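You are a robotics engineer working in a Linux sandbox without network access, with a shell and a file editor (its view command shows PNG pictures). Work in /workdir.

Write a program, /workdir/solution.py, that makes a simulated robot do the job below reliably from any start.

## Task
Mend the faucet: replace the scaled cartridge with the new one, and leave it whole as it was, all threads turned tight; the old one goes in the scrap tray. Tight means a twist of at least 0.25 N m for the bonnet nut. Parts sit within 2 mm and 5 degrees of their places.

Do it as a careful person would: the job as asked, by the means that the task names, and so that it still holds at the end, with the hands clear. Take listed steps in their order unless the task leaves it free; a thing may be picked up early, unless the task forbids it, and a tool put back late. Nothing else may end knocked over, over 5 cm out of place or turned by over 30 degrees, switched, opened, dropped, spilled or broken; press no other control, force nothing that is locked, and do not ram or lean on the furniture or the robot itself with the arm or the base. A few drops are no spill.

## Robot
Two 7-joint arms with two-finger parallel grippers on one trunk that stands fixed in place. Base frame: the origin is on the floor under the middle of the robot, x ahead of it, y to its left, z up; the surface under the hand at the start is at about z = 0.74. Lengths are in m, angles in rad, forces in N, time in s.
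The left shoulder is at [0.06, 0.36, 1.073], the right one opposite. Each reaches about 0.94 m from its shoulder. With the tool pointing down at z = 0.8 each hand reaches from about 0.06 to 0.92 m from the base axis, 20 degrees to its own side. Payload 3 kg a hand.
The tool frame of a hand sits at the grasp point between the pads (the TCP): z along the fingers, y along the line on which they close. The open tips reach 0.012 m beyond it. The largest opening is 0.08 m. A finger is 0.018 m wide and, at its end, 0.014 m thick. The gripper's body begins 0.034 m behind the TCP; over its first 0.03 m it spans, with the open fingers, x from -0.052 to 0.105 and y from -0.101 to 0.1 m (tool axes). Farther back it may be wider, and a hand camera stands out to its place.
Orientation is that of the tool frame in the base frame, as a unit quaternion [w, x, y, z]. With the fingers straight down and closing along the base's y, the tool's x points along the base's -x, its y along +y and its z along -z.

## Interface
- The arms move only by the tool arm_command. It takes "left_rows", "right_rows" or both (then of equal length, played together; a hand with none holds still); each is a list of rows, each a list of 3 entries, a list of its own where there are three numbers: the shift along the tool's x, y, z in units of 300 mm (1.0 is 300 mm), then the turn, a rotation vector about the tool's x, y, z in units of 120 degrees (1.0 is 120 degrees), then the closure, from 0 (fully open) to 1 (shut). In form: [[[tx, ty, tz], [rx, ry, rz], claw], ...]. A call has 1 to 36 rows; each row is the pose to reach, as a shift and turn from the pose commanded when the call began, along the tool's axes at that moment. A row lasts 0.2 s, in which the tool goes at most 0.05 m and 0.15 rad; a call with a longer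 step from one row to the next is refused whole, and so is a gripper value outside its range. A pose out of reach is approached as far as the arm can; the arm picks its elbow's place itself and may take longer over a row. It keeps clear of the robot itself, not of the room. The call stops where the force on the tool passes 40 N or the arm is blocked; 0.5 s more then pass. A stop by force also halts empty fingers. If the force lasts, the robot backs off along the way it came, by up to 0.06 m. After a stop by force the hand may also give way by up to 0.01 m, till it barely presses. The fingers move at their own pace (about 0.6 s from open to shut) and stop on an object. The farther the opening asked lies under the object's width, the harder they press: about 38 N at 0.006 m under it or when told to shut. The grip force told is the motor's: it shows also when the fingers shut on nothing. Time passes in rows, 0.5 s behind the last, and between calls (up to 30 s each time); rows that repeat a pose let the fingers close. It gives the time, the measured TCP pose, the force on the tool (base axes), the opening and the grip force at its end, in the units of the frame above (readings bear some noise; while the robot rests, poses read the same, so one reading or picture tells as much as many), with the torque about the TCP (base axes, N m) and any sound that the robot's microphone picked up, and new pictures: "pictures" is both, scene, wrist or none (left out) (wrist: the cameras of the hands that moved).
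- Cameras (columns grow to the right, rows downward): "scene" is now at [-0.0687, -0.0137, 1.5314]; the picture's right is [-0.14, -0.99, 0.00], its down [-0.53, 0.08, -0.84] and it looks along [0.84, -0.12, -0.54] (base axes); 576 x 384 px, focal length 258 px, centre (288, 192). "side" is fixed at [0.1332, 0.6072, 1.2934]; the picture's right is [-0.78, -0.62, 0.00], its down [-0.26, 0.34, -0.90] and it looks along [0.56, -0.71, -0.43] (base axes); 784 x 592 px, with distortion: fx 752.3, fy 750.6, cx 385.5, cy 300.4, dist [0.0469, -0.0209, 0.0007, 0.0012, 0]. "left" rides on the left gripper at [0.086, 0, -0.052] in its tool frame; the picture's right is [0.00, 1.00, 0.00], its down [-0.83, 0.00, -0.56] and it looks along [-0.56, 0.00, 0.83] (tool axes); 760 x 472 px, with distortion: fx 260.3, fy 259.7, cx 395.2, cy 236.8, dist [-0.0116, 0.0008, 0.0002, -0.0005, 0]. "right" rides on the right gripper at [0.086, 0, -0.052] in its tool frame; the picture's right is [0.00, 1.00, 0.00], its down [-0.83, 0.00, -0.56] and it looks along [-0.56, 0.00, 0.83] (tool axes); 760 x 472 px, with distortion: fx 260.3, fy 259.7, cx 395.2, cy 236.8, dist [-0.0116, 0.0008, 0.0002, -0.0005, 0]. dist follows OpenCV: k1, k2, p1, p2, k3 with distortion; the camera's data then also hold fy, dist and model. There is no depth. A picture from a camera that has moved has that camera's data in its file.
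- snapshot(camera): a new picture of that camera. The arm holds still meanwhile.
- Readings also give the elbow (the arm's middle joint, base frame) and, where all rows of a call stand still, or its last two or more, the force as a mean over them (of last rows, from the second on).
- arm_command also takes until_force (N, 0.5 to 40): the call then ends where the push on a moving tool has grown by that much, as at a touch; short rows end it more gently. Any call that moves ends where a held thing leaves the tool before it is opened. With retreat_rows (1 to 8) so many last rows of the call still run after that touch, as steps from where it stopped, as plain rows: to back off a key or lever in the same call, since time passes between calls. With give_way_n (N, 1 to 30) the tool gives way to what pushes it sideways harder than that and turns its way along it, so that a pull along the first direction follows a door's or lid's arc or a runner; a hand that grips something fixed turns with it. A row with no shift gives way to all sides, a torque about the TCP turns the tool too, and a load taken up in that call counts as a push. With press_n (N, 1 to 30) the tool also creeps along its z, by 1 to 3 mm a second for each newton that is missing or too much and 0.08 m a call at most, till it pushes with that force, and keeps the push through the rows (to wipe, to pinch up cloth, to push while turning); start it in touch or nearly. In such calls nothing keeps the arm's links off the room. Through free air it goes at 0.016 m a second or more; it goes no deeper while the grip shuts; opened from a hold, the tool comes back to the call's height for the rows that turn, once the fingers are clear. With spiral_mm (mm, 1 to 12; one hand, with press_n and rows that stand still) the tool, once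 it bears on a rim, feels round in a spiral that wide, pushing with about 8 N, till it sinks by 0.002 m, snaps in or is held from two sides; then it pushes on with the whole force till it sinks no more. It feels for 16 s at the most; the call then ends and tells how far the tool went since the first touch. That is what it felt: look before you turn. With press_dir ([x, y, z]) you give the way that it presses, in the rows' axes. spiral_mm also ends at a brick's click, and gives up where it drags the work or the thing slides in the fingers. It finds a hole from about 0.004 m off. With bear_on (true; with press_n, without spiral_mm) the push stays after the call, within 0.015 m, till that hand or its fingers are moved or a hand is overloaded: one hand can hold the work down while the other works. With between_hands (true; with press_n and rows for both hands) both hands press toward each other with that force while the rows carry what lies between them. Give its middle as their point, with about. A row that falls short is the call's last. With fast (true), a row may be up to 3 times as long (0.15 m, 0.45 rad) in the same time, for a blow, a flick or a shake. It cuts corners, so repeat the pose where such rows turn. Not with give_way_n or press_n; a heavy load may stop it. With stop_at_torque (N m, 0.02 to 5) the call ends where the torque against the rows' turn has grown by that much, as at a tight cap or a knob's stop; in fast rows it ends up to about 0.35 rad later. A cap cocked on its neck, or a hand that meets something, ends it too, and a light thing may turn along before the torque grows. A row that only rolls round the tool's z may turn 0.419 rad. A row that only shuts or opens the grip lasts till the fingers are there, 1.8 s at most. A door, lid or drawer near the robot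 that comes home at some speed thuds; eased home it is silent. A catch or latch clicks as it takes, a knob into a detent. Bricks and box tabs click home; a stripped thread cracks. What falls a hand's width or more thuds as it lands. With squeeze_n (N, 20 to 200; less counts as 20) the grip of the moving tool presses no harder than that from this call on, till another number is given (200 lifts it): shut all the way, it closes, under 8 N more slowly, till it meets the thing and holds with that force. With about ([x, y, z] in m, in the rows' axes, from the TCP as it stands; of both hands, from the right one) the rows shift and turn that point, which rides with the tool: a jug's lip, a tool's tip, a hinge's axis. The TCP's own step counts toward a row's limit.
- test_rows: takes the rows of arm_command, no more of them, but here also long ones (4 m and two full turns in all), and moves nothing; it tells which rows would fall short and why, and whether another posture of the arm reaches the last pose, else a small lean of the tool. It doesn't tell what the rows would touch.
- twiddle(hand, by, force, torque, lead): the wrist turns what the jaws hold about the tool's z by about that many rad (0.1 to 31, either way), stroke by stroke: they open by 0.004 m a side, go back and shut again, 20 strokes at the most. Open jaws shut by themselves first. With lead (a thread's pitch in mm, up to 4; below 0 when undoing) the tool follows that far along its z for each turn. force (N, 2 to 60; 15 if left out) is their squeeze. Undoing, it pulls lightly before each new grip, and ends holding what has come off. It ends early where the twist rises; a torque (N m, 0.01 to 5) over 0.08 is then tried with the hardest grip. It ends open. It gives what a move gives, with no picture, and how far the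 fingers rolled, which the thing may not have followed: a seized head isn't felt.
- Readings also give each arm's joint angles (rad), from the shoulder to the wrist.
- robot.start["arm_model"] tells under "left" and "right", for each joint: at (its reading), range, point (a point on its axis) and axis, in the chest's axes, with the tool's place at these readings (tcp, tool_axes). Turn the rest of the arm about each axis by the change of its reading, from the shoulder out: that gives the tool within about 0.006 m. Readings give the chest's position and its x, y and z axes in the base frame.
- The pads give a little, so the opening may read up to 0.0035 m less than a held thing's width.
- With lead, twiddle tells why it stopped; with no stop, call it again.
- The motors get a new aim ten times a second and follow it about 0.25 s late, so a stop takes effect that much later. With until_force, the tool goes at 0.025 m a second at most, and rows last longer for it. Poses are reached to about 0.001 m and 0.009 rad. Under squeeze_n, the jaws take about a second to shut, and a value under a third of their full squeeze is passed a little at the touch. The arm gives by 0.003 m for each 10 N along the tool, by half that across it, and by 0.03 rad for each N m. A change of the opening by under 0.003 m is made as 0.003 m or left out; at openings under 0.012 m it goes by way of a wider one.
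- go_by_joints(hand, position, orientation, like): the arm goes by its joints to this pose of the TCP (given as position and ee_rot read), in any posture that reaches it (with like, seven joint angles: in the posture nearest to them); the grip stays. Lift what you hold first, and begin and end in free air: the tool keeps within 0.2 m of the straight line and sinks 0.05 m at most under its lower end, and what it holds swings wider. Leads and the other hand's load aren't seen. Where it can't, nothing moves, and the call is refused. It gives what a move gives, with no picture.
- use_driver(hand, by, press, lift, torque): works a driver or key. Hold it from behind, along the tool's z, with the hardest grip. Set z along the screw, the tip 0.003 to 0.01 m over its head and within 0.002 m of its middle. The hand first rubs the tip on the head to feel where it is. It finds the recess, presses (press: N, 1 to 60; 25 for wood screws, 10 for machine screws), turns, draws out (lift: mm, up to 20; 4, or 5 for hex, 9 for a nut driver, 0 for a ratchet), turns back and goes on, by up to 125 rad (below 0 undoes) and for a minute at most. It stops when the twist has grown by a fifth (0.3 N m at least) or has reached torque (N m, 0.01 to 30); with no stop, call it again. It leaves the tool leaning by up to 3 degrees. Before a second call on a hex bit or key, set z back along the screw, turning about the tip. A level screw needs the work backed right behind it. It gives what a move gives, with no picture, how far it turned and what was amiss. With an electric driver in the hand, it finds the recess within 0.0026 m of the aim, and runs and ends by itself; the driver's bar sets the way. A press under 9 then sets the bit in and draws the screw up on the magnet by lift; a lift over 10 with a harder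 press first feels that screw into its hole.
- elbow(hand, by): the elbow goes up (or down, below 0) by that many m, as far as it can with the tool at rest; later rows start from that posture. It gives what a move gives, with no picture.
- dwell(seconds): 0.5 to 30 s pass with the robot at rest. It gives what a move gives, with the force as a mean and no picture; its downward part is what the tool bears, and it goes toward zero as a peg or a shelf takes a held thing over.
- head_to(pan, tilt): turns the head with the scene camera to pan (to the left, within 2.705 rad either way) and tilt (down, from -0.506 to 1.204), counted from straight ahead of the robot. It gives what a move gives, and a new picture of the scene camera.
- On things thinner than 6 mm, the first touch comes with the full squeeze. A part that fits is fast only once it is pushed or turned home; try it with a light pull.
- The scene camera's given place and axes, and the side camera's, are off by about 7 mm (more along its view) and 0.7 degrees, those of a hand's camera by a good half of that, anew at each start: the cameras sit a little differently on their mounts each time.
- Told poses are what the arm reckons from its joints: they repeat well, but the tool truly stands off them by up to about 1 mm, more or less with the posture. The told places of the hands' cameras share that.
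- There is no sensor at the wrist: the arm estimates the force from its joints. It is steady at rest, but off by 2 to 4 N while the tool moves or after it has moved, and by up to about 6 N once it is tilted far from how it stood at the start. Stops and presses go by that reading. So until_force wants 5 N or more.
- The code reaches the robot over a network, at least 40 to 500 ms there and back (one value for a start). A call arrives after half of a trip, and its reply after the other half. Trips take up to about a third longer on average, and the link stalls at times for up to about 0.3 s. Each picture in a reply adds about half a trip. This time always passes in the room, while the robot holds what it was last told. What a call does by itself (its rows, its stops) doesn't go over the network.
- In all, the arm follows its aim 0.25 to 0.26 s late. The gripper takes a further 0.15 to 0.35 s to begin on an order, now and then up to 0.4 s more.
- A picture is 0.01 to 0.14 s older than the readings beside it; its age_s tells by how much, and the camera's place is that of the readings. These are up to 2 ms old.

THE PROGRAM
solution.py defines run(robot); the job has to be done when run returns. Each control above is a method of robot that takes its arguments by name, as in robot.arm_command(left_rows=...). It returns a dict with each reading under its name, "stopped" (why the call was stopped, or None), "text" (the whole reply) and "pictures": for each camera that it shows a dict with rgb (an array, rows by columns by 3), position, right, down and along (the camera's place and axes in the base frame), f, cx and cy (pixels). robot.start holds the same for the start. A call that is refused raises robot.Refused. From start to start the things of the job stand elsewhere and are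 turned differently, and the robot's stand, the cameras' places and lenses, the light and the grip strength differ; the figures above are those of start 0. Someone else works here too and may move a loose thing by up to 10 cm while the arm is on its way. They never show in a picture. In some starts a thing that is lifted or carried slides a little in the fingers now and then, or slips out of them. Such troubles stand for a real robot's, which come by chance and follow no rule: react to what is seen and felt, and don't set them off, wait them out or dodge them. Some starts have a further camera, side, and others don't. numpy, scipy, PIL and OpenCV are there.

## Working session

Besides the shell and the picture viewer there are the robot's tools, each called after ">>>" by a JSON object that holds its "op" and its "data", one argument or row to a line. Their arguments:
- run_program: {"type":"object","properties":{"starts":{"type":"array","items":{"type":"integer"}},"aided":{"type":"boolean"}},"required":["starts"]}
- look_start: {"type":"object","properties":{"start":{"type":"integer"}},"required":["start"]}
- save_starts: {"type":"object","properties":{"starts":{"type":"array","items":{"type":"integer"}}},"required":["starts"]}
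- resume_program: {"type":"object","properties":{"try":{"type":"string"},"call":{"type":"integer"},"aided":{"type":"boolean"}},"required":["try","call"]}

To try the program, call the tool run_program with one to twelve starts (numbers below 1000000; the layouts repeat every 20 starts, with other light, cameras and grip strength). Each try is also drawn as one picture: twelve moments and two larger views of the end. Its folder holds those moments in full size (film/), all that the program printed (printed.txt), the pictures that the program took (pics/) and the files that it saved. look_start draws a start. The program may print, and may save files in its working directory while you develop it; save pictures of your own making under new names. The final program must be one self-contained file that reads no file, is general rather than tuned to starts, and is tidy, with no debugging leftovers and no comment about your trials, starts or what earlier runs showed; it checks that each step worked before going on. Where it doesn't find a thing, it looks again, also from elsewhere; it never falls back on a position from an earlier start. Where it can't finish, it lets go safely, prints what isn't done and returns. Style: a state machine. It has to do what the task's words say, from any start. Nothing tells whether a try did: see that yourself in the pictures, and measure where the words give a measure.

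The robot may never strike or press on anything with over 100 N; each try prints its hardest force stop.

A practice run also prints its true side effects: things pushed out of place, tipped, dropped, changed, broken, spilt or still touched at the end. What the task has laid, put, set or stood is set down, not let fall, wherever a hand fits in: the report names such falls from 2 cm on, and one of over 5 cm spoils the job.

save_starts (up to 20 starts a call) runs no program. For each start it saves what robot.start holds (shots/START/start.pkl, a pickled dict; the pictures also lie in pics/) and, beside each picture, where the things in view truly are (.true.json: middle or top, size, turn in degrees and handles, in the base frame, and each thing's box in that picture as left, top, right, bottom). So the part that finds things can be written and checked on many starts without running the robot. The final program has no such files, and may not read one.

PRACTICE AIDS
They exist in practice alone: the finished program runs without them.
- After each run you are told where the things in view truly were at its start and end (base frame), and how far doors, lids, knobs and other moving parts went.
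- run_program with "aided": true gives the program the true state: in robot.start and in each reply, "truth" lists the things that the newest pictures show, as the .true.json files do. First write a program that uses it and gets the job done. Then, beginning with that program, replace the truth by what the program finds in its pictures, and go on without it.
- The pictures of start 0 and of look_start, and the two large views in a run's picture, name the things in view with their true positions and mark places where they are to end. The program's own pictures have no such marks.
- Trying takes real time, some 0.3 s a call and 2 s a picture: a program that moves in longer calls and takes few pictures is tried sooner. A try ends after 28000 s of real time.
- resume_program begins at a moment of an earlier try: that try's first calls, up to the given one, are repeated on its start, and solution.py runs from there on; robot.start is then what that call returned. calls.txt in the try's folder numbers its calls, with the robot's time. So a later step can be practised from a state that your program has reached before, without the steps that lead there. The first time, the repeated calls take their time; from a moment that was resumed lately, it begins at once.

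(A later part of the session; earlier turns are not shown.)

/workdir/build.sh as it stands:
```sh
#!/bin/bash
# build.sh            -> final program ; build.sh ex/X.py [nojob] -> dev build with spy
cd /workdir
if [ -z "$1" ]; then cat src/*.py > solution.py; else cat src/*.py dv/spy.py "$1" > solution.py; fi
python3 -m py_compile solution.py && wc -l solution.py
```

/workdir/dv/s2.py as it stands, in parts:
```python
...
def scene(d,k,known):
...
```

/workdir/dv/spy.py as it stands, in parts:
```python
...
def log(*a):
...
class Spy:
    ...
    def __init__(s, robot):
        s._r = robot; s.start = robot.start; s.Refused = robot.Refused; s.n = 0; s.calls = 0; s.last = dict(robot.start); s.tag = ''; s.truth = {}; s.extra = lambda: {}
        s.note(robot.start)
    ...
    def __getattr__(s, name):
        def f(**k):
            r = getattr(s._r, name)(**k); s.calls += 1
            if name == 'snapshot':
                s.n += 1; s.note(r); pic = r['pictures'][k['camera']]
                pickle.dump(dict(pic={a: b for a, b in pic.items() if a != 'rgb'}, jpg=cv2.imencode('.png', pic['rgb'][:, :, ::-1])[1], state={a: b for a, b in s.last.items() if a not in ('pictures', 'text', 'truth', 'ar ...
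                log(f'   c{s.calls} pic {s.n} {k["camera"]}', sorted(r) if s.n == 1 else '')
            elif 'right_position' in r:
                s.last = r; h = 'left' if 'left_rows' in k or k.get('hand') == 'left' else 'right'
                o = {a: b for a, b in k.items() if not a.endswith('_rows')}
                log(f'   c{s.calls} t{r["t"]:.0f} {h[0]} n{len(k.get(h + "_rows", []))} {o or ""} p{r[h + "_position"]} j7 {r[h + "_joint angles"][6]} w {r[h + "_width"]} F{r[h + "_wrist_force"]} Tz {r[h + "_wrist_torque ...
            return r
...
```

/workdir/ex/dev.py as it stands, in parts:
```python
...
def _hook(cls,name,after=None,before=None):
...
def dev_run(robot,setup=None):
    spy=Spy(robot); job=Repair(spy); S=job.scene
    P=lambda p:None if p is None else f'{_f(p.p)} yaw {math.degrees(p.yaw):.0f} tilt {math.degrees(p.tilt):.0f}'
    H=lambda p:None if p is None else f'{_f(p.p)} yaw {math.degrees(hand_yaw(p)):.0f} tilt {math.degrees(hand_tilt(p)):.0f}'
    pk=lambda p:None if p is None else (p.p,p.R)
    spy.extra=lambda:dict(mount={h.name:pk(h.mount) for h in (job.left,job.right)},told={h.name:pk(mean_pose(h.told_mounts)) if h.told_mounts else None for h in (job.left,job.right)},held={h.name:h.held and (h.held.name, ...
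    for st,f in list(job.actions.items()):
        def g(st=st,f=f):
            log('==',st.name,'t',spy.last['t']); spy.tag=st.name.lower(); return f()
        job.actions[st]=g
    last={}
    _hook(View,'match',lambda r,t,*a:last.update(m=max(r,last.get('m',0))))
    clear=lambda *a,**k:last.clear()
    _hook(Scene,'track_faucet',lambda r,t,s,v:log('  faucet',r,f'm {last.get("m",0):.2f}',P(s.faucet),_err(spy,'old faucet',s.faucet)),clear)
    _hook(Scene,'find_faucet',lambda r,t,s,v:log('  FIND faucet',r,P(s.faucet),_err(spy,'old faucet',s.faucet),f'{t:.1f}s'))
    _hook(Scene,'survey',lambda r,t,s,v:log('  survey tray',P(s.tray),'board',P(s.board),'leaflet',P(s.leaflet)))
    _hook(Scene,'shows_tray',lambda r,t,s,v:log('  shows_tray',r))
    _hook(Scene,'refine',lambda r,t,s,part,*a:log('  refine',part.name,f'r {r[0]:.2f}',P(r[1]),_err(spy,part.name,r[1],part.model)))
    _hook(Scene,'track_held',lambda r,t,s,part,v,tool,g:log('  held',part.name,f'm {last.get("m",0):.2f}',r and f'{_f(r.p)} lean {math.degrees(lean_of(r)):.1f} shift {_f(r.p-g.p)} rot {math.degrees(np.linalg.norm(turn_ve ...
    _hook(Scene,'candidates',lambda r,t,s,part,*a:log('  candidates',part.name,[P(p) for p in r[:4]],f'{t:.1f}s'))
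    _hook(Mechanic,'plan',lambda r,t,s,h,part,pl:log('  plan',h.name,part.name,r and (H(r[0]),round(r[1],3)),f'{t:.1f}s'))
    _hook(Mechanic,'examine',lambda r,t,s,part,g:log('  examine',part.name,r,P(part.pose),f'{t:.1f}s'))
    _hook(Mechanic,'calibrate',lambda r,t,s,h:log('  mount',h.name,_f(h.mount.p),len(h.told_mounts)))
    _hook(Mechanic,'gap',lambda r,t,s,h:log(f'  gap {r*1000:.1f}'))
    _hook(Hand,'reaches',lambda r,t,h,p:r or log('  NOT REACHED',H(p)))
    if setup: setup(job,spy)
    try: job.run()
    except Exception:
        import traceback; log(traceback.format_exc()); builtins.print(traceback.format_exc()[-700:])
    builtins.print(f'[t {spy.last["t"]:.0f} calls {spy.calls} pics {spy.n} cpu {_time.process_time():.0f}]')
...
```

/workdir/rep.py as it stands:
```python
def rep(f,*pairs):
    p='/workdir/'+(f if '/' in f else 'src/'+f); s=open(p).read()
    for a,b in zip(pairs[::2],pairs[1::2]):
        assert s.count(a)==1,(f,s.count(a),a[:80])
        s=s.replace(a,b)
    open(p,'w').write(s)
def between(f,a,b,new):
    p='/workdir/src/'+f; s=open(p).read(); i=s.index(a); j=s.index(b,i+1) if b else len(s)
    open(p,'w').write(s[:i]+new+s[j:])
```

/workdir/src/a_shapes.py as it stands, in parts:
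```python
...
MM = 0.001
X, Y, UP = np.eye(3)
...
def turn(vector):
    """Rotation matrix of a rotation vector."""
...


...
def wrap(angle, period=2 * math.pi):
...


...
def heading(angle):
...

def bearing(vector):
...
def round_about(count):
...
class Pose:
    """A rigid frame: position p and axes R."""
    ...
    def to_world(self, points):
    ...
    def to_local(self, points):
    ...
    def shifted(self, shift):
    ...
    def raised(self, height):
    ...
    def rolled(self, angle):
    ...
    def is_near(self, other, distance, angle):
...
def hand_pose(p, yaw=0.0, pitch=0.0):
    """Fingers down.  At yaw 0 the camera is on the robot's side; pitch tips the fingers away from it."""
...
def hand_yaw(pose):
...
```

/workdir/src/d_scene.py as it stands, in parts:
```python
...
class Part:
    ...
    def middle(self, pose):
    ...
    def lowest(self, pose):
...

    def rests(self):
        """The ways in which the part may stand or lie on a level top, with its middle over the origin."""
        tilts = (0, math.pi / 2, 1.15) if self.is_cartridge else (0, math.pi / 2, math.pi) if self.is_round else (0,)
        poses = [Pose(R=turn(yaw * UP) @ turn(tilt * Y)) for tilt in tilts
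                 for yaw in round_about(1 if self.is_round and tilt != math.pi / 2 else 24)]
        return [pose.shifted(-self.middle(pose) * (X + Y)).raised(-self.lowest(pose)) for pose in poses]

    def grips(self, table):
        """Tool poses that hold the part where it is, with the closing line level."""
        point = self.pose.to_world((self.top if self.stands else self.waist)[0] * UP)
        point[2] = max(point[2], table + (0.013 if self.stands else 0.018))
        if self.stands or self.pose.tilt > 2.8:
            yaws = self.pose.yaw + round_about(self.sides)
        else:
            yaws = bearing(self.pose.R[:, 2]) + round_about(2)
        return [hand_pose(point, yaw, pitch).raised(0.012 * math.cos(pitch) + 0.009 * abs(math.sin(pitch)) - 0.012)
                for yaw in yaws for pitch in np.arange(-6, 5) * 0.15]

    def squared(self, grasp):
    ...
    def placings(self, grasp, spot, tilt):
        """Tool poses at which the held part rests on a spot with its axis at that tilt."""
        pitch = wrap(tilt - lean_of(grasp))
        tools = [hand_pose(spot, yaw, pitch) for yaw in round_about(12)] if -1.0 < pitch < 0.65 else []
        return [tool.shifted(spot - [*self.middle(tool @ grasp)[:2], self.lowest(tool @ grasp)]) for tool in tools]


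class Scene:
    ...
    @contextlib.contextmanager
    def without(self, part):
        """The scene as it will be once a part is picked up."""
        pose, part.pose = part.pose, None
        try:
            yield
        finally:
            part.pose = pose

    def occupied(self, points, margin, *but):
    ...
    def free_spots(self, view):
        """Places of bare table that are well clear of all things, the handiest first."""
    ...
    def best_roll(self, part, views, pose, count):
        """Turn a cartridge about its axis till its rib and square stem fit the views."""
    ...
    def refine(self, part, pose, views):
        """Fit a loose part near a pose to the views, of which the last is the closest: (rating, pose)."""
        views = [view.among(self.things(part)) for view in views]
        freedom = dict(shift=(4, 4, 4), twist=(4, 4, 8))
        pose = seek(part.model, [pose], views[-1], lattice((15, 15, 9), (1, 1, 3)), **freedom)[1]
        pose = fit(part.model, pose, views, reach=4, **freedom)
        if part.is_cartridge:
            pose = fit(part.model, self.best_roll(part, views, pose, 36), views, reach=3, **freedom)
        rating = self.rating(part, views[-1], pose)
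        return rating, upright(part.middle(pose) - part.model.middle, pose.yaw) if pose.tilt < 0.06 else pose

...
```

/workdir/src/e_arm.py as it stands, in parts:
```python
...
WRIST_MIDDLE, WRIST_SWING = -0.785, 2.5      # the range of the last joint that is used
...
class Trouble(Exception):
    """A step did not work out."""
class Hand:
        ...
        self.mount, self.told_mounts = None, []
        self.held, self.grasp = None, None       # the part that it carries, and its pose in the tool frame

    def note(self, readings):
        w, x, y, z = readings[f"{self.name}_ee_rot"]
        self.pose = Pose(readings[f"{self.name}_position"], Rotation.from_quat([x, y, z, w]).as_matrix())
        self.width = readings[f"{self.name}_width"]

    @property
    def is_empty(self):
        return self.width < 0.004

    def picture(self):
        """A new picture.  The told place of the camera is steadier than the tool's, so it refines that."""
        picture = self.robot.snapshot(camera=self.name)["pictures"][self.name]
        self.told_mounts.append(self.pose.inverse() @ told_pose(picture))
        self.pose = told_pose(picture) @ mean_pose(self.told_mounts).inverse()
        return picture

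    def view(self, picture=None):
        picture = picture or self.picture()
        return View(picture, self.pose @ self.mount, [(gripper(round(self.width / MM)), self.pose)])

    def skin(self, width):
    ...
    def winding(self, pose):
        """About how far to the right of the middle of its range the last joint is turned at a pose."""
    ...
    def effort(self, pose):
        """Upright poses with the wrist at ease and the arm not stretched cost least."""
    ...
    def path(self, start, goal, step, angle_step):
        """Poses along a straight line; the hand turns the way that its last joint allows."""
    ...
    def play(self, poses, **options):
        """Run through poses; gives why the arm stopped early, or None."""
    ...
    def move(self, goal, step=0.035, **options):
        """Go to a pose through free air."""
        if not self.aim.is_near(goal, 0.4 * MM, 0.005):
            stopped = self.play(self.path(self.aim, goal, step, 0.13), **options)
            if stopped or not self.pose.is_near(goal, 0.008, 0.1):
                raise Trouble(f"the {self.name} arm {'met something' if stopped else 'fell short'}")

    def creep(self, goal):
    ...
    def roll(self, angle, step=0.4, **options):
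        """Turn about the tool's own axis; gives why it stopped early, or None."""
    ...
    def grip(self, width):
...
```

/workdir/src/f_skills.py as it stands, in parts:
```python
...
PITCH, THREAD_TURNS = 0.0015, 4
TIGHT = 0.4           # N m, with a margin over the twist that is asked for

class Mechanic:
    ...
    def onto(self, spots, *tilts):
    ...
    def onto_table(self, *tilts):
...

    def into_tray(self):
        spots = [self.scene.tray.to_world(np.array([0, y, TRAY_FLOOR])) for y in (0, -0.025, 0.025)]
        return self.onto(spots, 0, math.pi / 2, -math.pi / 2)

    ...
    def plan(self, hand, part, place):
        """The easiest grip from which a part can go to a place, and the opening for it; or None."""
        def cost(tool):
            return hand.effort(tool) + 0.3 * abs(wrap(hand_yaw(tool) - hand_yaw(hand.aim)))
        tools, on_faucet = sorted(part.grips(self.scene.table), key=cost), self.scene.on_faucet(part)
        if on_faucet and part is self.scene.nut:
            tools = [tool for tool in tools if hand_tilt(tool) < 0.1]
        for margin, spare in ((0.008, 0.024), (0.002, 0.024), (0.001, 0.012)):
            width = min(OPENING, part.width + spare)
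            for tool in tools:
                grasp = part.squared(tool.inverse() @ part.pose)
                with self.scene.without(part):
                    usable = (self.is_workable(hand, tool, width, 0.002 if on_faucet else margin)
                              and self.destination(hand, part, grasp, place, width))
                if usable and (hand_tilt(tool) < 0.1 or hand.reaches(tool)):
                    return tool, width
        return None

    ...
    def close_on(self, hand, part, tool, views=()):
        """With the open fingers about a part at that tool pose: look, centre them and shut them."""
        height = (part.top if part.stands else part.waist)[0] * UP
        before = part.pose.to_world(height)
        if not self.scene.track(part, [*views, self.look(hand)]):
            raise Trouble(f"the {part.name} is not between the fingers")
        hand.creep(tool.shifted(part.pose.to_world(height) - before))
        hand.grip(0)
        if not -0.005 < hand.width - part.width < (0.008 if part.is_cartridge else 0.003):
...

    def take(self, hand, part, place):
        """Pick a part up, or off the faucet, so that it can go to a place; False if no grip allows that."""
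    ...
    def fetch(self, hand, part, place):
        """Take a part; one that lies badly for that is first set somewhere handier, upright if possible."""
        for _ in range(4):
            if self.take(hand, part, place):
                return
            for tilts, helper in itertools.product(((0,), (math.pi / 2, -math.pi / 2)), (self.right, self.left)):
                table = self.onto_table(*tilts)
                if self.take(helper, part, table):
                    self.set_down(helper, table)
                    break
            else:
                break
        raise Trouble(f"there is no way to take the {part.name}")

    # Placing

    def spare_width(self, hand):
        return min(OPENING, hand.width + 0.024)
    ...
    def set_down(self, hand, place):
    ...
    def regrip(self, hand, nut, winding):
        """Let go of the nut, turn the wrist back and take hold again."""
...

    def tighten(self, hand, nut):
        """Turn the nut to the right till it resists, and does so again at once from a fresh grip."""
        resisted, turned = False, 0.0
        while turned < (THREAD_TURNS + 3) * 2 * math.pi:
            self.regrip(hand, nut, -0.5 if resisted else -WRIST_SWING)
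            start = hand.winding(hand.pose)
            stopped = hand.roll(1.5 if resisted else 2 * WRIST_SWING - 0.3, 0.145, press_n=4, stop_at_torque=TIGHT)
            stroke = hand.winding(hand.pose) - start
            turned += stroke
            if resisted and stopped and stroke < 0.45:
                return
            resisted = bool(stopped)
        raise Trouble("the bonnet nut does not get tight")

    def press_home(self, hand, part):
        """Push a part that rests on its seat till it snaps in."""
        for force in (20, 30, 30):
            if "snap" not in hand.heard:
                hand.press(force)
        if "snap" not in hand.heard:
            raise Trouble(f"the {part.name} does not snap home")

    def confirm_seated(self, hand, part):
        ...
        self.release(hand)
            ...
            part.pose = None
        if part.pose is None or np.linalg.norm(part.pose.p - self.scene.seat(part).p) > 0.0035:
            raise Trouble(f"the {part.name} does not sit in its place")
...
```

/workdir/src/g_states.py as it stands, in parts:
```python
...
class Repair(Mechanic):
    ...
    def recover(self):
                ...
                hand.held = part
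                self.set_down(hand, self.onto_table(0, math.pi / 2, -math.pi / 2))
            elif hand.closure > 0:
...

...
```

```bash
cd /workdir && cat dl.py dv/lib.py | head -80; python3 - <<'EOF'
from PIL import Image
ims=[Image.open(f'runs/025_start3/pics/000_{n}.png') for n in ('side','right')]
W=sum(i.width for i in ims);H=max(i.height for i in ims)
o=Image.new('RGB',(W,H));x=0
for i in ims:o.paste(i,(x,0));x+=i.width
o.save('/tmp/a.png')
EOF
```

```text
import pickle,cv2,numpy as np,glob
def load(f):
    d=pickle.load(open(f,'rb'))
    if 'jpg' in d: d['pic']['rgb']=cv2.imdecode(d['jpg'],1)[:,:,::-1].copy()
    if isinstance(d.get('truth'),list): d['truth']={t['name']:t for t in d['truth'] if 'centre' in t}
    d['file']=f
    return d
def sheet(ims,out,cols=2,sc=1.0,names=None):
    L=[]
    for i,im in enumerate(ims):
        im=np.ascontiguousarray(im[:,:,::-1])
        if sc!=1: im=cv2.resize(im,None,fx=sc,fy=sc,interpolation=cv2.INTER_CUBIC if sc>1 else cv2.INTER_AREA)
        if names: cv2.putText(im,names[i],(3,14),0,0.45,(0,255,255),1)
        L.append(im)
    h=max(i.shape[0] for i in L); w=max(i.shape[1] for i in L)
    L=[cv2.copyMakeBorder(i,0,h-i.shape[0],0,w-i.shape[1],0) for i in L]
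    while len(L)%cols: L.append(np.zeros_like(L[0]))
    cv2.imwrite(out,np.vstack([np.hstack(L[i:i+cols]) for i in range(0,len(L),cols)]))
import sys; sys.path.insert(0,'/workdir')
from dl import *
import os,time,json
for f in sorted(glob.glob('/workdir/src/[a-d]_*.py')): exec(compile(open(f).read(),f,'exec'))
np.set_printoptions(precision=2,suppress=True,linewidth=170)
def q2R(q): return Rotation.from_quat([q[1],q[2],q[3],q[0]]).as_matrix()
TN={'faucet handle':'handle','trim dome':'dome','bonnet nut':'nut','new cartridge':'new','scaled cartridge':'old'}
def true_pose(t):
    c=np.array(t['centre']); a=math.radians(t['yaw']); n=t['name']; c[2]=t['foot_top_z'][0]
    if 'handle' in n: a+=math.pi; c-=0.0265*heading(a)
    if 'old faucet' in n: a+=math.pi; c-=0.0495*heading(a)
    if 'cartridge' in n: a-=math.pi/2; c-=0.0013*heading(a)
    return upright(c,a)
def draw(v,items,sc=4,pad=12,flip=True,box=None):
    rgb=v.rgb; U=[v.outline(m,pose)[1] for m,pose in items]
    A=np.vstack(U+[np.zeros((0,2))]) 
    if len(A)<3: box=(0,0,760,472)
    else: x0,y0=np.maximum(A.min(0)-pad,0).astype(int); x1,y1=np.minimum(A.max(0)+pad,[rgb.shape[1],rgb.shape[0]]).astype(int)
    if box: x0,y0,x1,y1=box
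    if sc>20: sc=sc/max(x1-x0,y1-y0)
    im=cv2.resize((255*(rgb[y0:y1,x0:x1]/255)**0.7).astype(np.uint8),None,fx=sc,fy=sc,interpolation=cv2.INTER_CUBIC)
    for u,c in zip(U,[(255,0,255),(0,255,255),(255,0,0),(0,255,0),(255,255,0)]*4):
        for p in (u-[x0,y0]+.5)*sc-.5: cv2.circle(im,(int(round(p[0])),int(round(p[1]))),1 if sc>1.5 else 0,c,-1)
    return im[::-1,::-1] if flip else im
def tool_of(s,h): return Pose(s[h+'_position'],q2R(s[h+'_ee_rot']))
def startview(n,h='right'):
    s=pickle.load(open(f'shots/{n}/start.pkl','rb')); pic=s['pictures'][h]; T=tool_of(s,h)
    m,M=calibrate(pic,T.inverse()@told_pose(pic)); truth={}
    for f in glob.glob(f'shots/{n}/pics/*.true.json'):
        truth.update({t['name']:t for t in json.load(open(f))['things'] if 'centre' in t})
    return View(pic,T@M,[(gripper(80),T)]),truth,m
```

View /tmp/a.png

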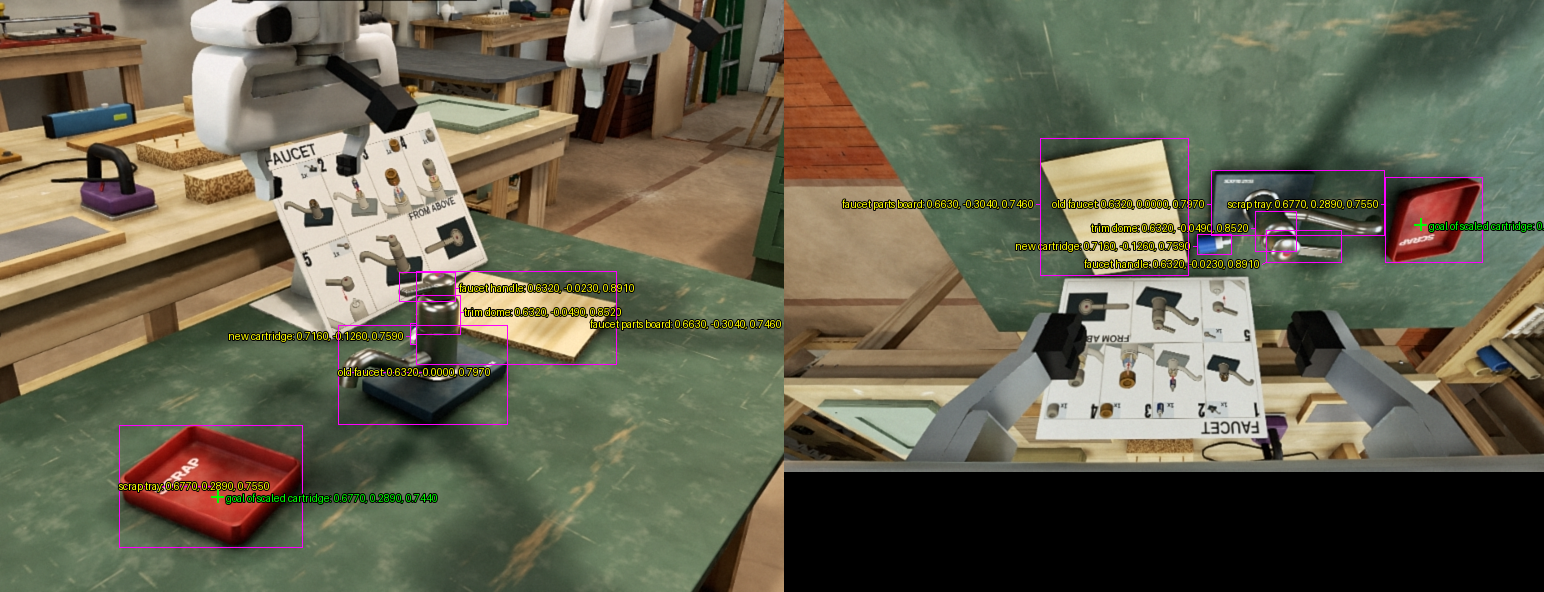

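```bash
cd /workdir && grep -n "lost what" -B12 -A22 runs/023_start0/log.txt | sed -e "s/'press_dir': \[[^]]*\]//" | cut -c1-330; grep -c "" runs/023_start*/log.txt; grep -hE "thud|left the tool" runs/0*/log.txt | cut -c1-250 | head
```

```text
429-   c314 pic 66 right 
430-  refine trim dome r 0.67 [631.7 -99.8 831.9] yaw 75 tilt 0 ERR [-0.3 -0.8 -0.1] yaw -179.7 tilt 0.0 true 0
431-  plan right trim dome ('[631.7 -99.8 860.4] yaw 30 tilt 0', np.float64(0.079)) 0.0s
432-   c315 t493 r n2  p[0.631, -0.0991, 0.9109] j7 0.051 w 0.0796 F[0.2, -0.8, 0.9] Tz -0.03  
433-   c316 t494 r n4 {'until_force': 12} p[0.6321, -0.0998, 0.8949] j7 0.066 w 0.0796 F[0.9, 1.2, -0.7] Tz 0.18  
434-   c317 t496 r n7 {'until_force': 12} p[0.6325, -0.1, 0.8603] j7 0.07 w 0.0796 F[0.5, -0.7, 0.5] Tz 0.14  
435-   c318 pic 67 right 
436-  refine trim dome r 0.72 [631.8 -99.6 832.0] yaw 75 tilt 0 ERR [-0.2 -0.6 -0.0] yaw -179.7 tilt 0.0 true 0
437-   c319 t497 r n1 {'until_force': 12} p[0.6325, -0.0999, 0.8606] j7 0.082 w 0.0796 F[0.9, 0.7, 0.4] Tz 0.15  
438-   c320 t499 r n2  p[0.6311, -0.0996, 0.8606] j7 0.08 w 0.0548 F[-3.1, -0.7, -0.3] Tz -0.02  
439-   c321 t502 r n13  p[0.6322, -0.0995, 0.8727] j7 0.072 w 0.0548 F[0.2, -0.3, -3.2] Tz -0.06 pop 
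440-   c322 t504 r n12 {'until_force': 12} p[0.632, -0.1002, 0.892] j7 0.068 w 0.0367 F[-0.3, 1.6, -0.2] Tz -0.05  stopped in row 4 (right hand): the held thing left the tool; the commanded pose is now the measured one
441:## Trying to press the trim dome on: the right hand lost what it held
442-== RECOVER t 503.5
443-   c323 t505 r n2  p[0.632, -0.1005, 0.8921] j7 0.068 w 0.0605 F[0.4, 1.2, 0.5] Tz 0.01  
444-   c324 t507 r n4  p[0.6317, -0.1, 0.9419] j7 0.038 w 0.0605 F[-0.1, 2.6, -1.2] Tz -0.03  
445-   c325 t508 r n2  p[0.6316, -0.1, 0.9421] j7 0.038 w 0.0796 F[-0.1, 2.5, -1.1] Tz -0.03  
446-== PRESS_DOME t 508.1
447-  plan right trim dome ('[631.8 -99.6 860.5] yaw 30 tilt 0', np.float64(0.079)) 0.0s
448-   c326 t509 r n1  p[0.6319, -0.0996, 0.9109] j7 0.044 w 0.0796 F[1.3, 0.0, -0.3] Tz -0.01  
449-   c327 pic 68 right 
450-  refine trim dome r 0.69 [632.0 -99.7 832.7] yaw 75 tilt 0 ERR [-0.0 -0.7 -0.3] yaw -179.7 tilt 0.0 true 0
451-  plan right trim dome ('[632.0 -99.7 861.2] yaw 30 tilt 0', np.float64(0.079)) 0.0s
452-   c328 t510 r n2  p[0.6319, -0.0998, 0.9108] j7 0.044 w 0.0796 F[1.7, -0.1, 0.0] Tz -0.03  
453-   c329 t511 r n3 {'until_force': 12} p[0.632, -0.0997, 0.8962] j7 0.059 w 0.0796 F[0.6, -0.9, -0.1] Tz 0.15  
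454-   c330 t514 r n8 {'until_force': 12} p[0.6322, -0.099, 0.8611] j7 0.073 w 0.0796 F[-1.0, 0.1, 1.9] Tz 0.15  
455-   c331 pic 69 right 
456-  refine trim dome r 0.78 [631.6 -99.7 832.9] yaw 75 tilt 0 ERR [-0.4 -0.7 -0.1] yaw -179.7 tilt 0.0 true 0
457-   c332 t515 r n1 {'until_force': 12} p[0.6322, -0.0991, 0.8612] j7 0.073 w 0.0796 F[-0.8, 0.2, 1.8] Tz 0.15  
458-   c333 t517 r n2  p[0.6318, -0.0995, 0.8614] j7 0.073 w 0.0556 F[-0.7, 1.6, 1.3] Tz 0.1  
459-   c334 t520 r n13  p[0.6319, -0.0999, 0.8731] j7 0.065 w 0.0556 F[-1.4, -0.1, -3.0] Tz -0.17  
460-   c335 t523 r n12 {'until_force': 12} p[0.6317, -0.0988, 0.9318] j7 0.031 w 0.0556 F[-1.5, 1.2, -3.6] Tz -0.07  
461-   c336 pic 70 right 
462-  held trim dome m 0.79 [0.5 0.0 28.1] lean -0.0 shift [0.1 0.0 -0.3] rot 0 ERR [-0.6 -0.3 0.0] yaw -179.7 tilt 0.3 true 0
463-   c337 t524 r n1  p[0.6321, -0.099, 0.937] j7 0.035 w 0.0556 F[0.0, 0.2, -1.4] Tz -0.05  
runs/023_start0/log.txt:567
runs/023_start18/log.txt:815
runs/023_start3/log.txt:310
runs/023_start4/log.txt:617
[!! STOP] t=219.8 p=[ 0.6314 -0.0485  0.9044] yaw=47.9 z=[ 0.0006 -0.0063 -1.    ] F=[0.5, -0.1, 0.1] T=[0.02, 0.15, -0.16] w=0.0 g=33.2 j7=-0.23 stop=stopped in row 6 (right hand): the held thing left the tool; the commanded pose is now the measured
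      stops so far: 1, the hardest at 40 N | stopped in row 6 (right hand): the held thing left the tool; the commanded pose is now the measured one
   sound thud, thud 396.9
[!! STOP] t=376.8 p=[0.7304 0.0015 0.9562] yaw=-0.1 z=[ 0.002 -0.002 -1.   ] F=[1.2, -0.1, -1.5] T=[0.13, 0.09, 0.11] w=0.0 g=28.3 j7=0.555 stop=stopped in row 3 (left hand): the held thing left the tool; the commanded pose is now the measured one
      stopped in row 3 (left hand): the held thing left the tool; the commanded pose is now the measured one
   c102 t154 r n8 {'press_n': 5, 'press_dir': [0, 0, -1]} p[0.6228, -0.0969, 0.8721] j7 -0.602 w 0.0382 F[-3.4, 0.2, 1.2] Tz 0.04  stopped in row 8 (right hand): the held thing left the tool; the commanded pose is now the measured one
   c322 t504 r n12 {'until_force': 12} p[0.632, -0.1002, 0.892] j7 0.068 w 0.0367 F[-0.3, 1.6, -0.2] Tz -0.05  stopped in row 4 (right hand): the held thing left the tool; the commanded pose is now the measured one
```

```bash
cd /workdir
python3 - <<'EOF'
from rep import *
rep('e_arm.py',
'''        if not self.aim.is_near(goal, 0.4 * MM, 0.005):
            stopped = self.play(self.path(self.aim, goal, step, 0.13), **options)
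            if stopped or not self.pose.is_near(goal, 0.008, 0.1):
                raise Trouble(f"the {self.name} arm {'met something' if stopped else 'fell short'}")
''','''        if self.aim.is_near(goal, 0.4 * MM, 0.005):
            return
        for _ in range(2):
            if self.play(self.path(self.aim, goal, step, 0.13), **options):
                raise Trouble(f"the {self.name} arm met something")
            if self.pose.is_near(goal, 0.005, 0.08):
                return
        raise Trouble(f"the {self.name} arm fell short")
''',
'''        self.width = readings[f"{self.name}_width"]
''','''        self.width, self.twist = readings[f"{self.name}_width"], readings[f"{self.name}_wrist_torque"][2]
''')
between('f_skills.py','    def tighten(','    def press_home(','''    def tighten(self, hand, nut):
        """Turn the nut to the right till it resists, and is then felt to bear the twist."""
        turned = 0.0
        for _ in range(3 * THREAD_TURNS):
            self.regrip(hand, nut, -WRIST_SWING)
            start = hand.winding(hand.pose)
            stopped = hand.roll(2 * WRIST_SWING - 0.4, 0.145, press_n=4, stop_at_torque=TIGHT)
            turned += hand.winding(hand.pose) - start
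            if (stopped or turned > 2 * math.pi * THREAD_TURNS) and self.wrench(hand, nut) >= TIGHT:
                return
        raise Trouble("the bonnet nut does not get tight")

    def wrench(self, hand, nut):
        """Turn on in small steps, as hard as the fingers can, and let go; gives the twist that the nut bore."""
        twists = []
        for _ in range(7):
            hand.play([hand.aim.rolled(0.055)] * 3)
            twists.append(hand.twist)
        hand.grip(nut.width + 0.018)
        return max(twists) - hand.twist

''')
rep('d_scene.py',
'''        point = self.pose.to_world((self.top if self.stands else self.waist)[0] * UP)
        point[2] = max(point[2], table + (0.013 if self.stands else 0.018))
        if self.stands or self.pose.tilt > 2.8:
            yaws = self.pose.yaw + round_about(self.sides)
        else:
            yaws = bearing(self.pose.R[:, 2]) + round_about(2)
        return [hand_pose(point, yaw, pitch).raised(0.012 * math.cos(pitch) + 0.009 * abs(math.sin(pitch)) - 0.012)
                for yaw in yaws for pitch in np.arange(-6, 5) * 0.15]
''','''        shares = (1, 0.65, 0.25) if self.is_cartridge and not self.stands else (1,)
        points = self.pose.to_world(np.outer(shares, self.hold[0] * UP))
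        points[:, 2] = np.maximum(points[:, 2], table + (0.013 if self.stands else 0.018))
        if self.stands or self.pose.tilt > 2.8:
            yaws = self.pose.yaw + round_about(self.sides)
        else:
            yaws = bearing(self.pose.R[:, 2]) + round_about(2)
        return [hand_pose(point, yaw, pitch).raised(0.012 * math.cos(pitch) + 0.009 * abs(math.sin(pitch)) - 0.012)
                for point in points for yaw in yaws for pitch in np.arange(-6, 5) * 0.15]
''',
'''    @property
    def width(self):
        return (self.top if self.stands else self.waist)[1]
''','''    @property
    def hold(self):
        return self.top if self.stands else self.waist

    @property
    def width(self):
        return self.hold[1]
''',
'if -1.0 < pitch < 0.65 else','if -1.0 < pitch < 0.69 else',
'''    def without(self, part):
        """The scene as it will be once a part is picked up."""
        pose, part.pose = part.pose, None
        try:
''','''    def supposing(self, part, elsewhere):
        """The scene as it will be once a part is elsewhere, or picked up if that is None."""
        pose, part.pose = part.pose, elsewhere
        try:
''',
'''        if part.is_cartridge:
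            pose = self.best_roll(part, [view], pose, 4)
''','''        if part.is_cartridge and not self.occupied(pose.to_world(part.model.skin), 0.004).any():
            pose = self.best_roll(part, [view], pose, 4)
''',
'''        return [pose.shifted(-self.middle(pose) * (X + Y)).raised(-self.lowest(pose)) for pose in poses]
''','''        return [pose.shifted(-self.footing(pose)) for pose in poses]
''',
'''    def rests(self):
''','''    def footing(self, pose):
        """The point under the part's middle at the height of its lowest point."""
        return np.array([*self.middle(pose)[:2], self.lowest(pose)])

    def rests(self):
''',
'''        return [tool.shifted(spot - [*self.middle(tool @ grasp)[:2], self.lowest(tool @ grasp)]) for tool in tools]
''','''        return [tool.shifted(spot - self.footing(tool @ grasp)) for tool in tools]
''')
rep('f_skills.py',
'with self.scene.without(part):','with self.scene.supposing(part, None):',
'height = (part.top if part.stands else part.waist)[0] * UP','height = part.hold[0] * UP',
'''            return hand.effort(tool) + 0.3 * abs(wrap(hand_yaw(tool) - hand_yaw(hand.aim)))
''','''            return (hand.effort(tool) + 0.3 * abs(wrap(hand_yaw(tool) - hand_yaw(hand.aim)))
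                    + 20 * np.linalg.norm(part.pose.to_local(tool.p) - part.hold[0] * UP))
''',
'''    def into_tray(self):
''','''    def ready_to_stand(self, part):
        """Lying on the table in such a way that the part can then be stood up."""
        def is_ready(spot, way):
            lying = Pose(R=turn(math.pi / 2 * np.cross(UP, way)))
            with self.scene.supposing(part, lying.shifted(spot - part.footing(lying))):
                return self.plan(self.right, part, self.onto(spots, 0))
        spots = self.scene.free_spots(self.overview)
        ways = [heading(math.pi + angle * math.pi / 6) for angle in (0, 1, -1, 2, -2)]
        ready = list(itertools.islice(((s, way) for s in spots for way in ways if is_ready(s, way)), 6))
        return lambda part, grasp: [tool for spot, way in ready for tool in self.onto([spot], *LYING)(part, grasp)
                                    if (tool @ grasp).R[:, 2] @ way > 0.99]

    def into_tray(self):
''',
'return self.onto(spots, 0, math.pi / 2, -math.pi / 2)','return self.onto(spots, 0, *LYING)',
'''        for _ in range(4):
            if self.take(hand, part, place):
                return
            for tilts, helper in itertools.product(((0,), (math.pi / 2, -math.pi / 2)), (self.right, self.left)):
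                table = self.onto_table(*tilts)
                if self.take(helper, part, table):
                    self.set_down(helper, table)
                    break
            else:
                break
        raise Trouble(f"there is no way to take the {part.name}")
''','''        for _ in range(4):
            if self.take(hand, part, place):
                return
            if not (self.shift(part, self.onto_table(0)) or self.shift(part, self.ready_to_stand(part))):
                break
        raise Trouble(f"there is no way to take the {part.name}")

    def shift(self, part, place):
        """Move a part to a place with either hand; False if neither can."""
        for hand in (self.right, self.left):
            if self.take(hand, part, place):
                self.set_down(hand, place)
                return True
        return False
''',
'''TIGHT = 0.4 ''','''LYING = (math.pi / 2, -math.pi / 2)
TIGHT = 0.4 ''',
'> 0.0035:','> 0.003:')
rep('g_states.py','self.onto_table(0, math.pi / 2, -math.pi / 2)','self.onto_table(0, *LYING)')
rep('ex/dev.py',"    _hook(Hand,'reaches'","    _hook(Mechanic,'wrench',lambda r,t,s,h,n:log(f'  wrench {r:.2f} grip',spy.grip))\n    _hook(Hand,'reaches'")
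rep('dv/spy.py',"s.last = r; h =","s.last = r; s.grip = max(getattr(s,'grip',0), r['right_finger_force']); h =","if not a.endswith('_rows')}","if not a.endswith('_rows') and a != 'press_dir'}","r['stopped'] or '')","(r['stopped'] or '')[:75])")
EOF
./build.sh ex/dev.py
```

```text
1703 solution.py
```

>>> {"op": "run_program", "data": {
  "starts": [0,3,18,7,15,16],
  "aided": true
}}

```text
start 0: the program ran to its end; ended at 3 s after 1 calls; force stops 0; side effects: none; picture: runs/026_start0/film.png
truly, at the start (base frame, m): new cartridge middle [0.633, -0.238, 0.785], turned -165.0 degrees; trim dome middle [0.632, -0.099, 0.852], turned -90.0 degrees; faucet handle middle [0.632, -0.073, 0.891], turned -90.0 degrees; scrap tray top [0.707, 0.223, 0.744], turned -83.0 degrees; scrap tray middle [0.707, 0.223, 0.755], turned -83.0 degrees; faucet parts board middle [0.64, -0.328, 0.746], turned -97.0 degrees; old faucet middle [0.632, -0.05, 0.797], turned -90.0 degrees
truly, at the end (base frame, m): new cartridge middle [0.633, -0.238, 0.785], turned -165.0 degrees; trim dome middle [0.632, -0.099, 0.852], turned -90.0 degrees; faucet handle middle [0.632, -0.073, 0.891], turned -90.0 degrees; scrap tray top [0.707, 0.223, 0.744], turned -83.0 degrees; faucet parts board middle [0.64, -0.328, 0.746], turned -97.0 degrees
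e
    hand.move(hand.rest.rolled(yaw))
    ~~~~~~~~~^^^^^^^^^^^^^^^^^^^^^^^
  File "solution.py", line 1025, in move
    if self.play(self.path(self.aim, goal, step, 0.13), **options):
       ~~~~~~~~~^^^^^^^^^^^^^^^^^^^^^^^^^^^^^^^^^^^^^^^^^^^^^^^^^^
  File "solution.py", line 1004, in play
    reply = self.robot.arm_command(**self.rows(poses[:count]), **options)
  File "solution.py", line 1644, in f
    s.last = r; s.grip = max(getattr(s,'grip',0), r['right_finger_force']); h = 'left' if 'left_rows' in k or k.get('hand') == 'left' else 'right'
                         ~~~^^^^^^^^^^^^^^^^^^^^^^^^^^^^^^^^^^^^^^^^^^^^^^
TypeError: '>' not supported between instances of 'float' and 'function'

[t 3 calls 1 pics 0 cpu 0]

start 3: the program ran to its end; ended at 2 s after 1 calls; force stops 0; side effects: none; picture: runs/026_start3/film.png
truly, at the start (base frame, m): new cartridge middle [0.716, -0.126, 0.759], turned -170.0 degrees; trim dome middle [0.632, -0.049, 0.852], turned -90.0 degrees; faucet handle middle [0.632, -0.023, 0.891], turned -90.0 degrees; scrap tray top [0.677, 0.289, 0.744], turned -76.0 degrees; scrap tray middle [0.677, 0.289, 0.755], turned -76.0 degrees; old faucet middle [0.632, 0.0, 0.797], turned -90.0 degrees; faucet parts board middle [0.663, -0.304, 0.746], turned -80.0 degrees
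truly, at the end (base frame, m): new cartridge middle [0.716, -0.126, 0.759], turned -170.0 degrees; trim dome middle [0.632, -0.049, 0.852], turned -90.0 degrees; faucet handle middle [0.632, -0.023, 0.891], turned -90.0 degrees; scrap tray top [0.677, 0.289, 0.744], turned -76.0 degrees; old faucet middle [0.632, 0.0, 0.797], turned -90.0 degrees; scrap tray middle [0.677, 0.289, 0.755], turned -76.0 degrees; faucet parts board middle [0.663, -0.304, 0.746], turned -80.0 degrees
e
    hand.move(hand.rest.rolled(yaw))
    ~~~~~~~~~^^^^^^^^^^^^^^^^^^^^^^^
  File "solution.py", line 1025, in move
    if self.play(self.path(self.aim, goal, step, 0.13), **options):
       ~~~~~~~~~^^^^^^^^^^^^^^^^^^^^^^^^^^^^^^^^^^^^^^^^^^^^^^^^^^
  File "solution.py", line 1004, in play
    reply = self.robot.arm_command(**self.rows(poses[:count]), **options)
  File "solution.py", line 1644, in f
    s.last = r; s.grip = max(getattr(s,'grip',0), r['right_finger_force']); h = 'left' if 'left_rows' in k or k.get('hand') == 'left' else 'right'
                         ~~~^^^^^^^^^^^^^^^^^^^^^^^^^^^^^^^^^^^^^^^^^^^^^^
TypeError: '>' not supported between instances of 'float' and 'function'

[t 2 calls 1 pics 0 cpu 0]

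start 18: the program ran to its end; ended at 3 s after 1 calls; force stops 0; side effects: none; picture: runs/026_start18/film.png
truly, at the start (base frame, m): new cartridge middle [0.854, -0.384, 0.768], turned 89.0 degrees; trim dome middle [0.682, -0.099, 0.852], turned -90.0 degrees; faucet handle middle [0.682, -0.073, 0.891], turned -90.0 degrees; scrap tray top [0.704, 0.237, 0.744], turned -105.0 degrees; faucet parts board middle [0.683, -0.375, 0.746], turned -79.0 degrees; scrap tray middle [0.704, 0.237, 0.755], turned -105.0 degrees; old faucet middle [0.682, -0.05, 0.797], turned -90.0 degrees
truly, at the end (base frame, m): new cartridge middle [0.854, -0.384, 0.768], turned 89.0 degrees; trim dome middle [0.682, -0.099, 0.852], turned -90.0 degrees; faucet handle middle [0.682, -0.073, 0.891], turned -90.0 degrees; scrap tray top [0.704, 0.237, 0.744], turned -105.0 degrees; faucet parts board middle [0.683, -0.375, 0.746], turned -79.0 degrees
e
    hand.move(hand.rest.rolled(yaw))
    ~~~~~~~~~^^^^^^^^^^^^^^^^^^^^^^^
  File "solution.py", line 1025, in move
    if self.play(self.path(self.aim, goal, step, 0.13), **options):
       ~~~~~~~~~^^^^^^^^^^^^^^^^^^^^^^^^^^^^^^^^^^^^^^^^^^^^^^^^^^
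  File "solution.py", line 1004, in play
    reply = self.robot.arm_command(**self.rows(poses[:count]), **options)
  File "solution.py", line 1644, in f
    s.last = r; s.grip = max(getattr(s,'grip',0), r['right_finger_force']); h = 'left' if 'left_rows' in k or k.get('hand') == 'left' else 'right'
                         ~~~^^^^^^^^^^^^^^^^^^^^^^^^^^^^^^^^^^^^^^^^^^^^^^
TypeError: '>' not supported between instances of 'float' and 'function'

[t 3 calls 1 pics 0 cpu 0]

start 7: the program ran to its end; ended at 2 s after 1 calls; force stops 0; side effects: none; picture: runs/026_start7/film.png
truly, at the start (base frame, m): new cartridge middle [0.718, -0.228, 0.785], turned 152.0 degrees; trim dome middle [0.632, -0.049, 0.852], turned -90.0 degrees; faucet handle middle [0.632, -0.023, 0.891], turned -90.0 degrees; scrap tray top [0.627, 0.257, 0.744], turned -116.0 degrees; scrap tray middle [0.627, 0.257, 0.755], turned -116.0 degrees; old faucet middle [0.632, 0.0, 0.797], turned -90.0 degrees; faucet parts board middle [0.645, -0.305, 0.746], turned -72.0 degrees
truly, at the end (base frame, m): new cartridge middle [0.718, -0.228, 0.785], turned 152.0 degrees; trim dome middle [0.632, -0.049, 0.852], turned -90.0 degrees; faucet handle middle [0.632, -0.023, 0.891], turned -90.0 degrees; scrap tray top [0.627, 0.257, 0.744], turned -116.0 degrees; old faucet middle [0.632, 0.0, 0.797], turned -90.0 degrees; scrap tray middle [0.627, 0.257, 0.755], turned -116.0 degrees; faucet parts board middle [0.645, -0.305, 0.746], turned -72.0 degrees
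e
    hand.move(hand.rest.rolled(yaw))
    ~~~~~~~~~^^^^^^^^^^^^^^^^^^^^^^^
  File "solution.py", line 1025, in move
    if self.play(self.path(self.aim, goal, step, 0.13), **options):
       ~~~~~~~~~^^^^^^^^^^^^^^^^^^^^^^^^^^^^^^^^^^^^^^^^^^^^^^^^^^
  File "solution.py", line 1004, in play
    reply = self.robot.arm_command(**self.rows(poses[:count]), **options)
  File "solution.py", line 1644, in f
    s.last = r; s.grip = max(getattr(s,'grip',0), r['right_finger_force']); h = 'left' if 'left_rows' in k or k.get('hand') == 'left' else 'right'
                         ~~~^^^^^^^^^^^^^^^^^^^^^^^^^^^^^^^^^^^^^^^^^^^^^^
TypeError: '>' not supported between instances of 'float' and 'function'

[t 2 calls 1 pics 0 cpu 0]

start 15: the program ran to its end; ended at 3 s after 1 calls; force stops 0; side effects: none; picture: runs/026_start15/film.png
truly, at the start (base frame, m): new cartridge middle [0.669, -0.241, 0.785], turned 172.0 degrees; trim dome middle [0.732, -0.049, 0.852], turned -90.0 degrees; faucet handle middle [0.732, -0.023, 0.891], turned -90.0 degrees; scrap tray top [0.772, 0.248, 0.744], turned -114.0 degrees; scrap tray middle [0.772, 0.248, 0.755], turned -114.0 degrees; old faucet middle [0.732, 0.0, 0.797], turned -90.0 degrees; faucet parts board middle [0.716, -0.302, 0.746], turned -114.0 degrees
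truly, at the end (base frame, m): new cartridge middle [0.669, -0.241, 0.785], turned 172.0 degrees; trim dome middle [0.732, -0.049, 0.852], turned -90.0 degrees; faucet handle middle [0.732, -0.023, 0.891], turned -90.0 degrees; scrap tray top [0.772, 0.248, 0.744], turned -114.0 degrees; faucet parts board middle [0.716, -0.302, 0.746], turned -114.0 degrees
e
    hand.move(hand.rest.rolled(yaw))
    ~~~~~~~~~^^^^^^^^^^^^^^^^^^^^^^^
  File "solution.py", line 1025, in move
    if self.play(self.path(self.aim, goal, step, 0.13), **options):
       ~~~~~~~~~^^^^^^^^^^^^^^^^^^^^^^^^^^^^^^^^^^^^^^^^^^^^^^^^^^
  File "solution.py", line 1004, in play
    reply = self.robot.arm_command(**self.rows(poses[:count]), **options)
  File "solution.py", line 1644, in f
    s.last = r; s.grip = max(getattr(s,'grip',0), r['right_finger_force']); h = 'left' if 'left_rows' in k or k.get('hand') == 'left' else 'right'
                         ~~~^^^^^^^^^^^^^^^^^^^^^^^^^^^^^^^^^^^^^^^^^^^^^^
TypeError: '>' not supported between instances of 'float' and 'function'

[t 2 calls 1 pics 0 cpu 0]

start 16: the program ran to its end; ended at 2 s after 1 calls; force stops 0; side effects: none; picture: runs/026_start16/film.png
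truly, at the start (base frame, m): new cartridge middle [0.591, -0.142, 0.785], turned -138.0 degrees; trim dome middle [0.632, 0.051, 0.852], turned -90.0 degrees; faucet handle middle [0.632, 0.077, 0.891], turned -90.0 degrees; scrap tray top [0.707, 0.386, 0.744], turned -51.0 degrees; faucet parts board middle [0.664, -0.197, 0.746], turned -98.0 degrees; old faucet middle [0.632, 0.1, 0.797], turned -90.0 degrees
truly, at the end (base frame, m): new cartridge middle [0.591, -0.142, 0.785], turned -138.0 degrees; trim dome middle [0.632, 0.051, 0.852], turned -90.0 degrees; faucet handle middle [0.632, 0.077, 0.891], turned -90.0 degrees; scrap tray top [0.707, 0.386, 0.744], turned -51.0 degrees; scrap tray middle [0.707, 0.386, 0.755], turned -51.0 degrees; faucet parts board middle [0.664, -0.197, 0.746], turned -98.0 degrees; old faucet middle [0.632, 0.1, 0.797], turned -90.0 degrees
e
    hand.move(hand.rest.rolled(yaw))
    ~~~~~~~~~^^^^^^^^^^^^^^^^^^^^^^^
  File "solution.py", line 1025, in move
    if self.play(self.path(self.aim, goal, step, 0.13), **options):
       ~~~~~~~~~^^^^^^^^^^^^^^^^^^^^^^^^^^^^^^^^^^^^^^^^^^^^^^^^^^
  File "solution.py", line 1004, in play
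    reply = self.robot.arm_command(**self.rows(poses[:count]), **options)
  File "solution.py", line 1644, in f
    s.last = r; s.grip = max(getattr(s,'grip',0), r['right_finger_force']); h = 'left' if 'left_rows' in k or k.get('hand') == 'left' else 'right'
                         ~~~^^^^^^^^^^^^^^^^^^^^^^^^^^^^^^^^^^^^^^^^^^^^^^
TypeError: '>' not supported between instances of 'float' and 'function'

[t 2 calls 1 pics 0 cpu 0]
```

```bash
cd /workdir && python3 - <<'EOF'
from rep import *
rep('dv/spy.py',"max(getattr(s,'grip',0),","max(s.grip,","s.n = 0;","s.n = 0; s.grip = 0;")
EOF
./build.sh ex/dev.py; python3 -m pyflakes solution.py 2>&1 | head
cat > chk.sh <<'EOF'
#!/bin/bash
# chk.sh NNN : short digest of the logs of a run
for d in /workdir/runs/$1_start*; do echo "--- $(basename $d)"; grep -E "^##|wrench|Traceback|Error|thud|crack" $d/log.txt | cut -c1-170; 
awk '/^==/{printf "%s@%d ", substr($2,1,9), $4}' $d/log.txt; echo; grep -E "  gap" $d/log.txt | awk '{printf "%s ", $2}'; echo; done
EOF
chmod +x chk.sh
```

```text
1703 solution.py
python3.13: No module named pyflakes
```

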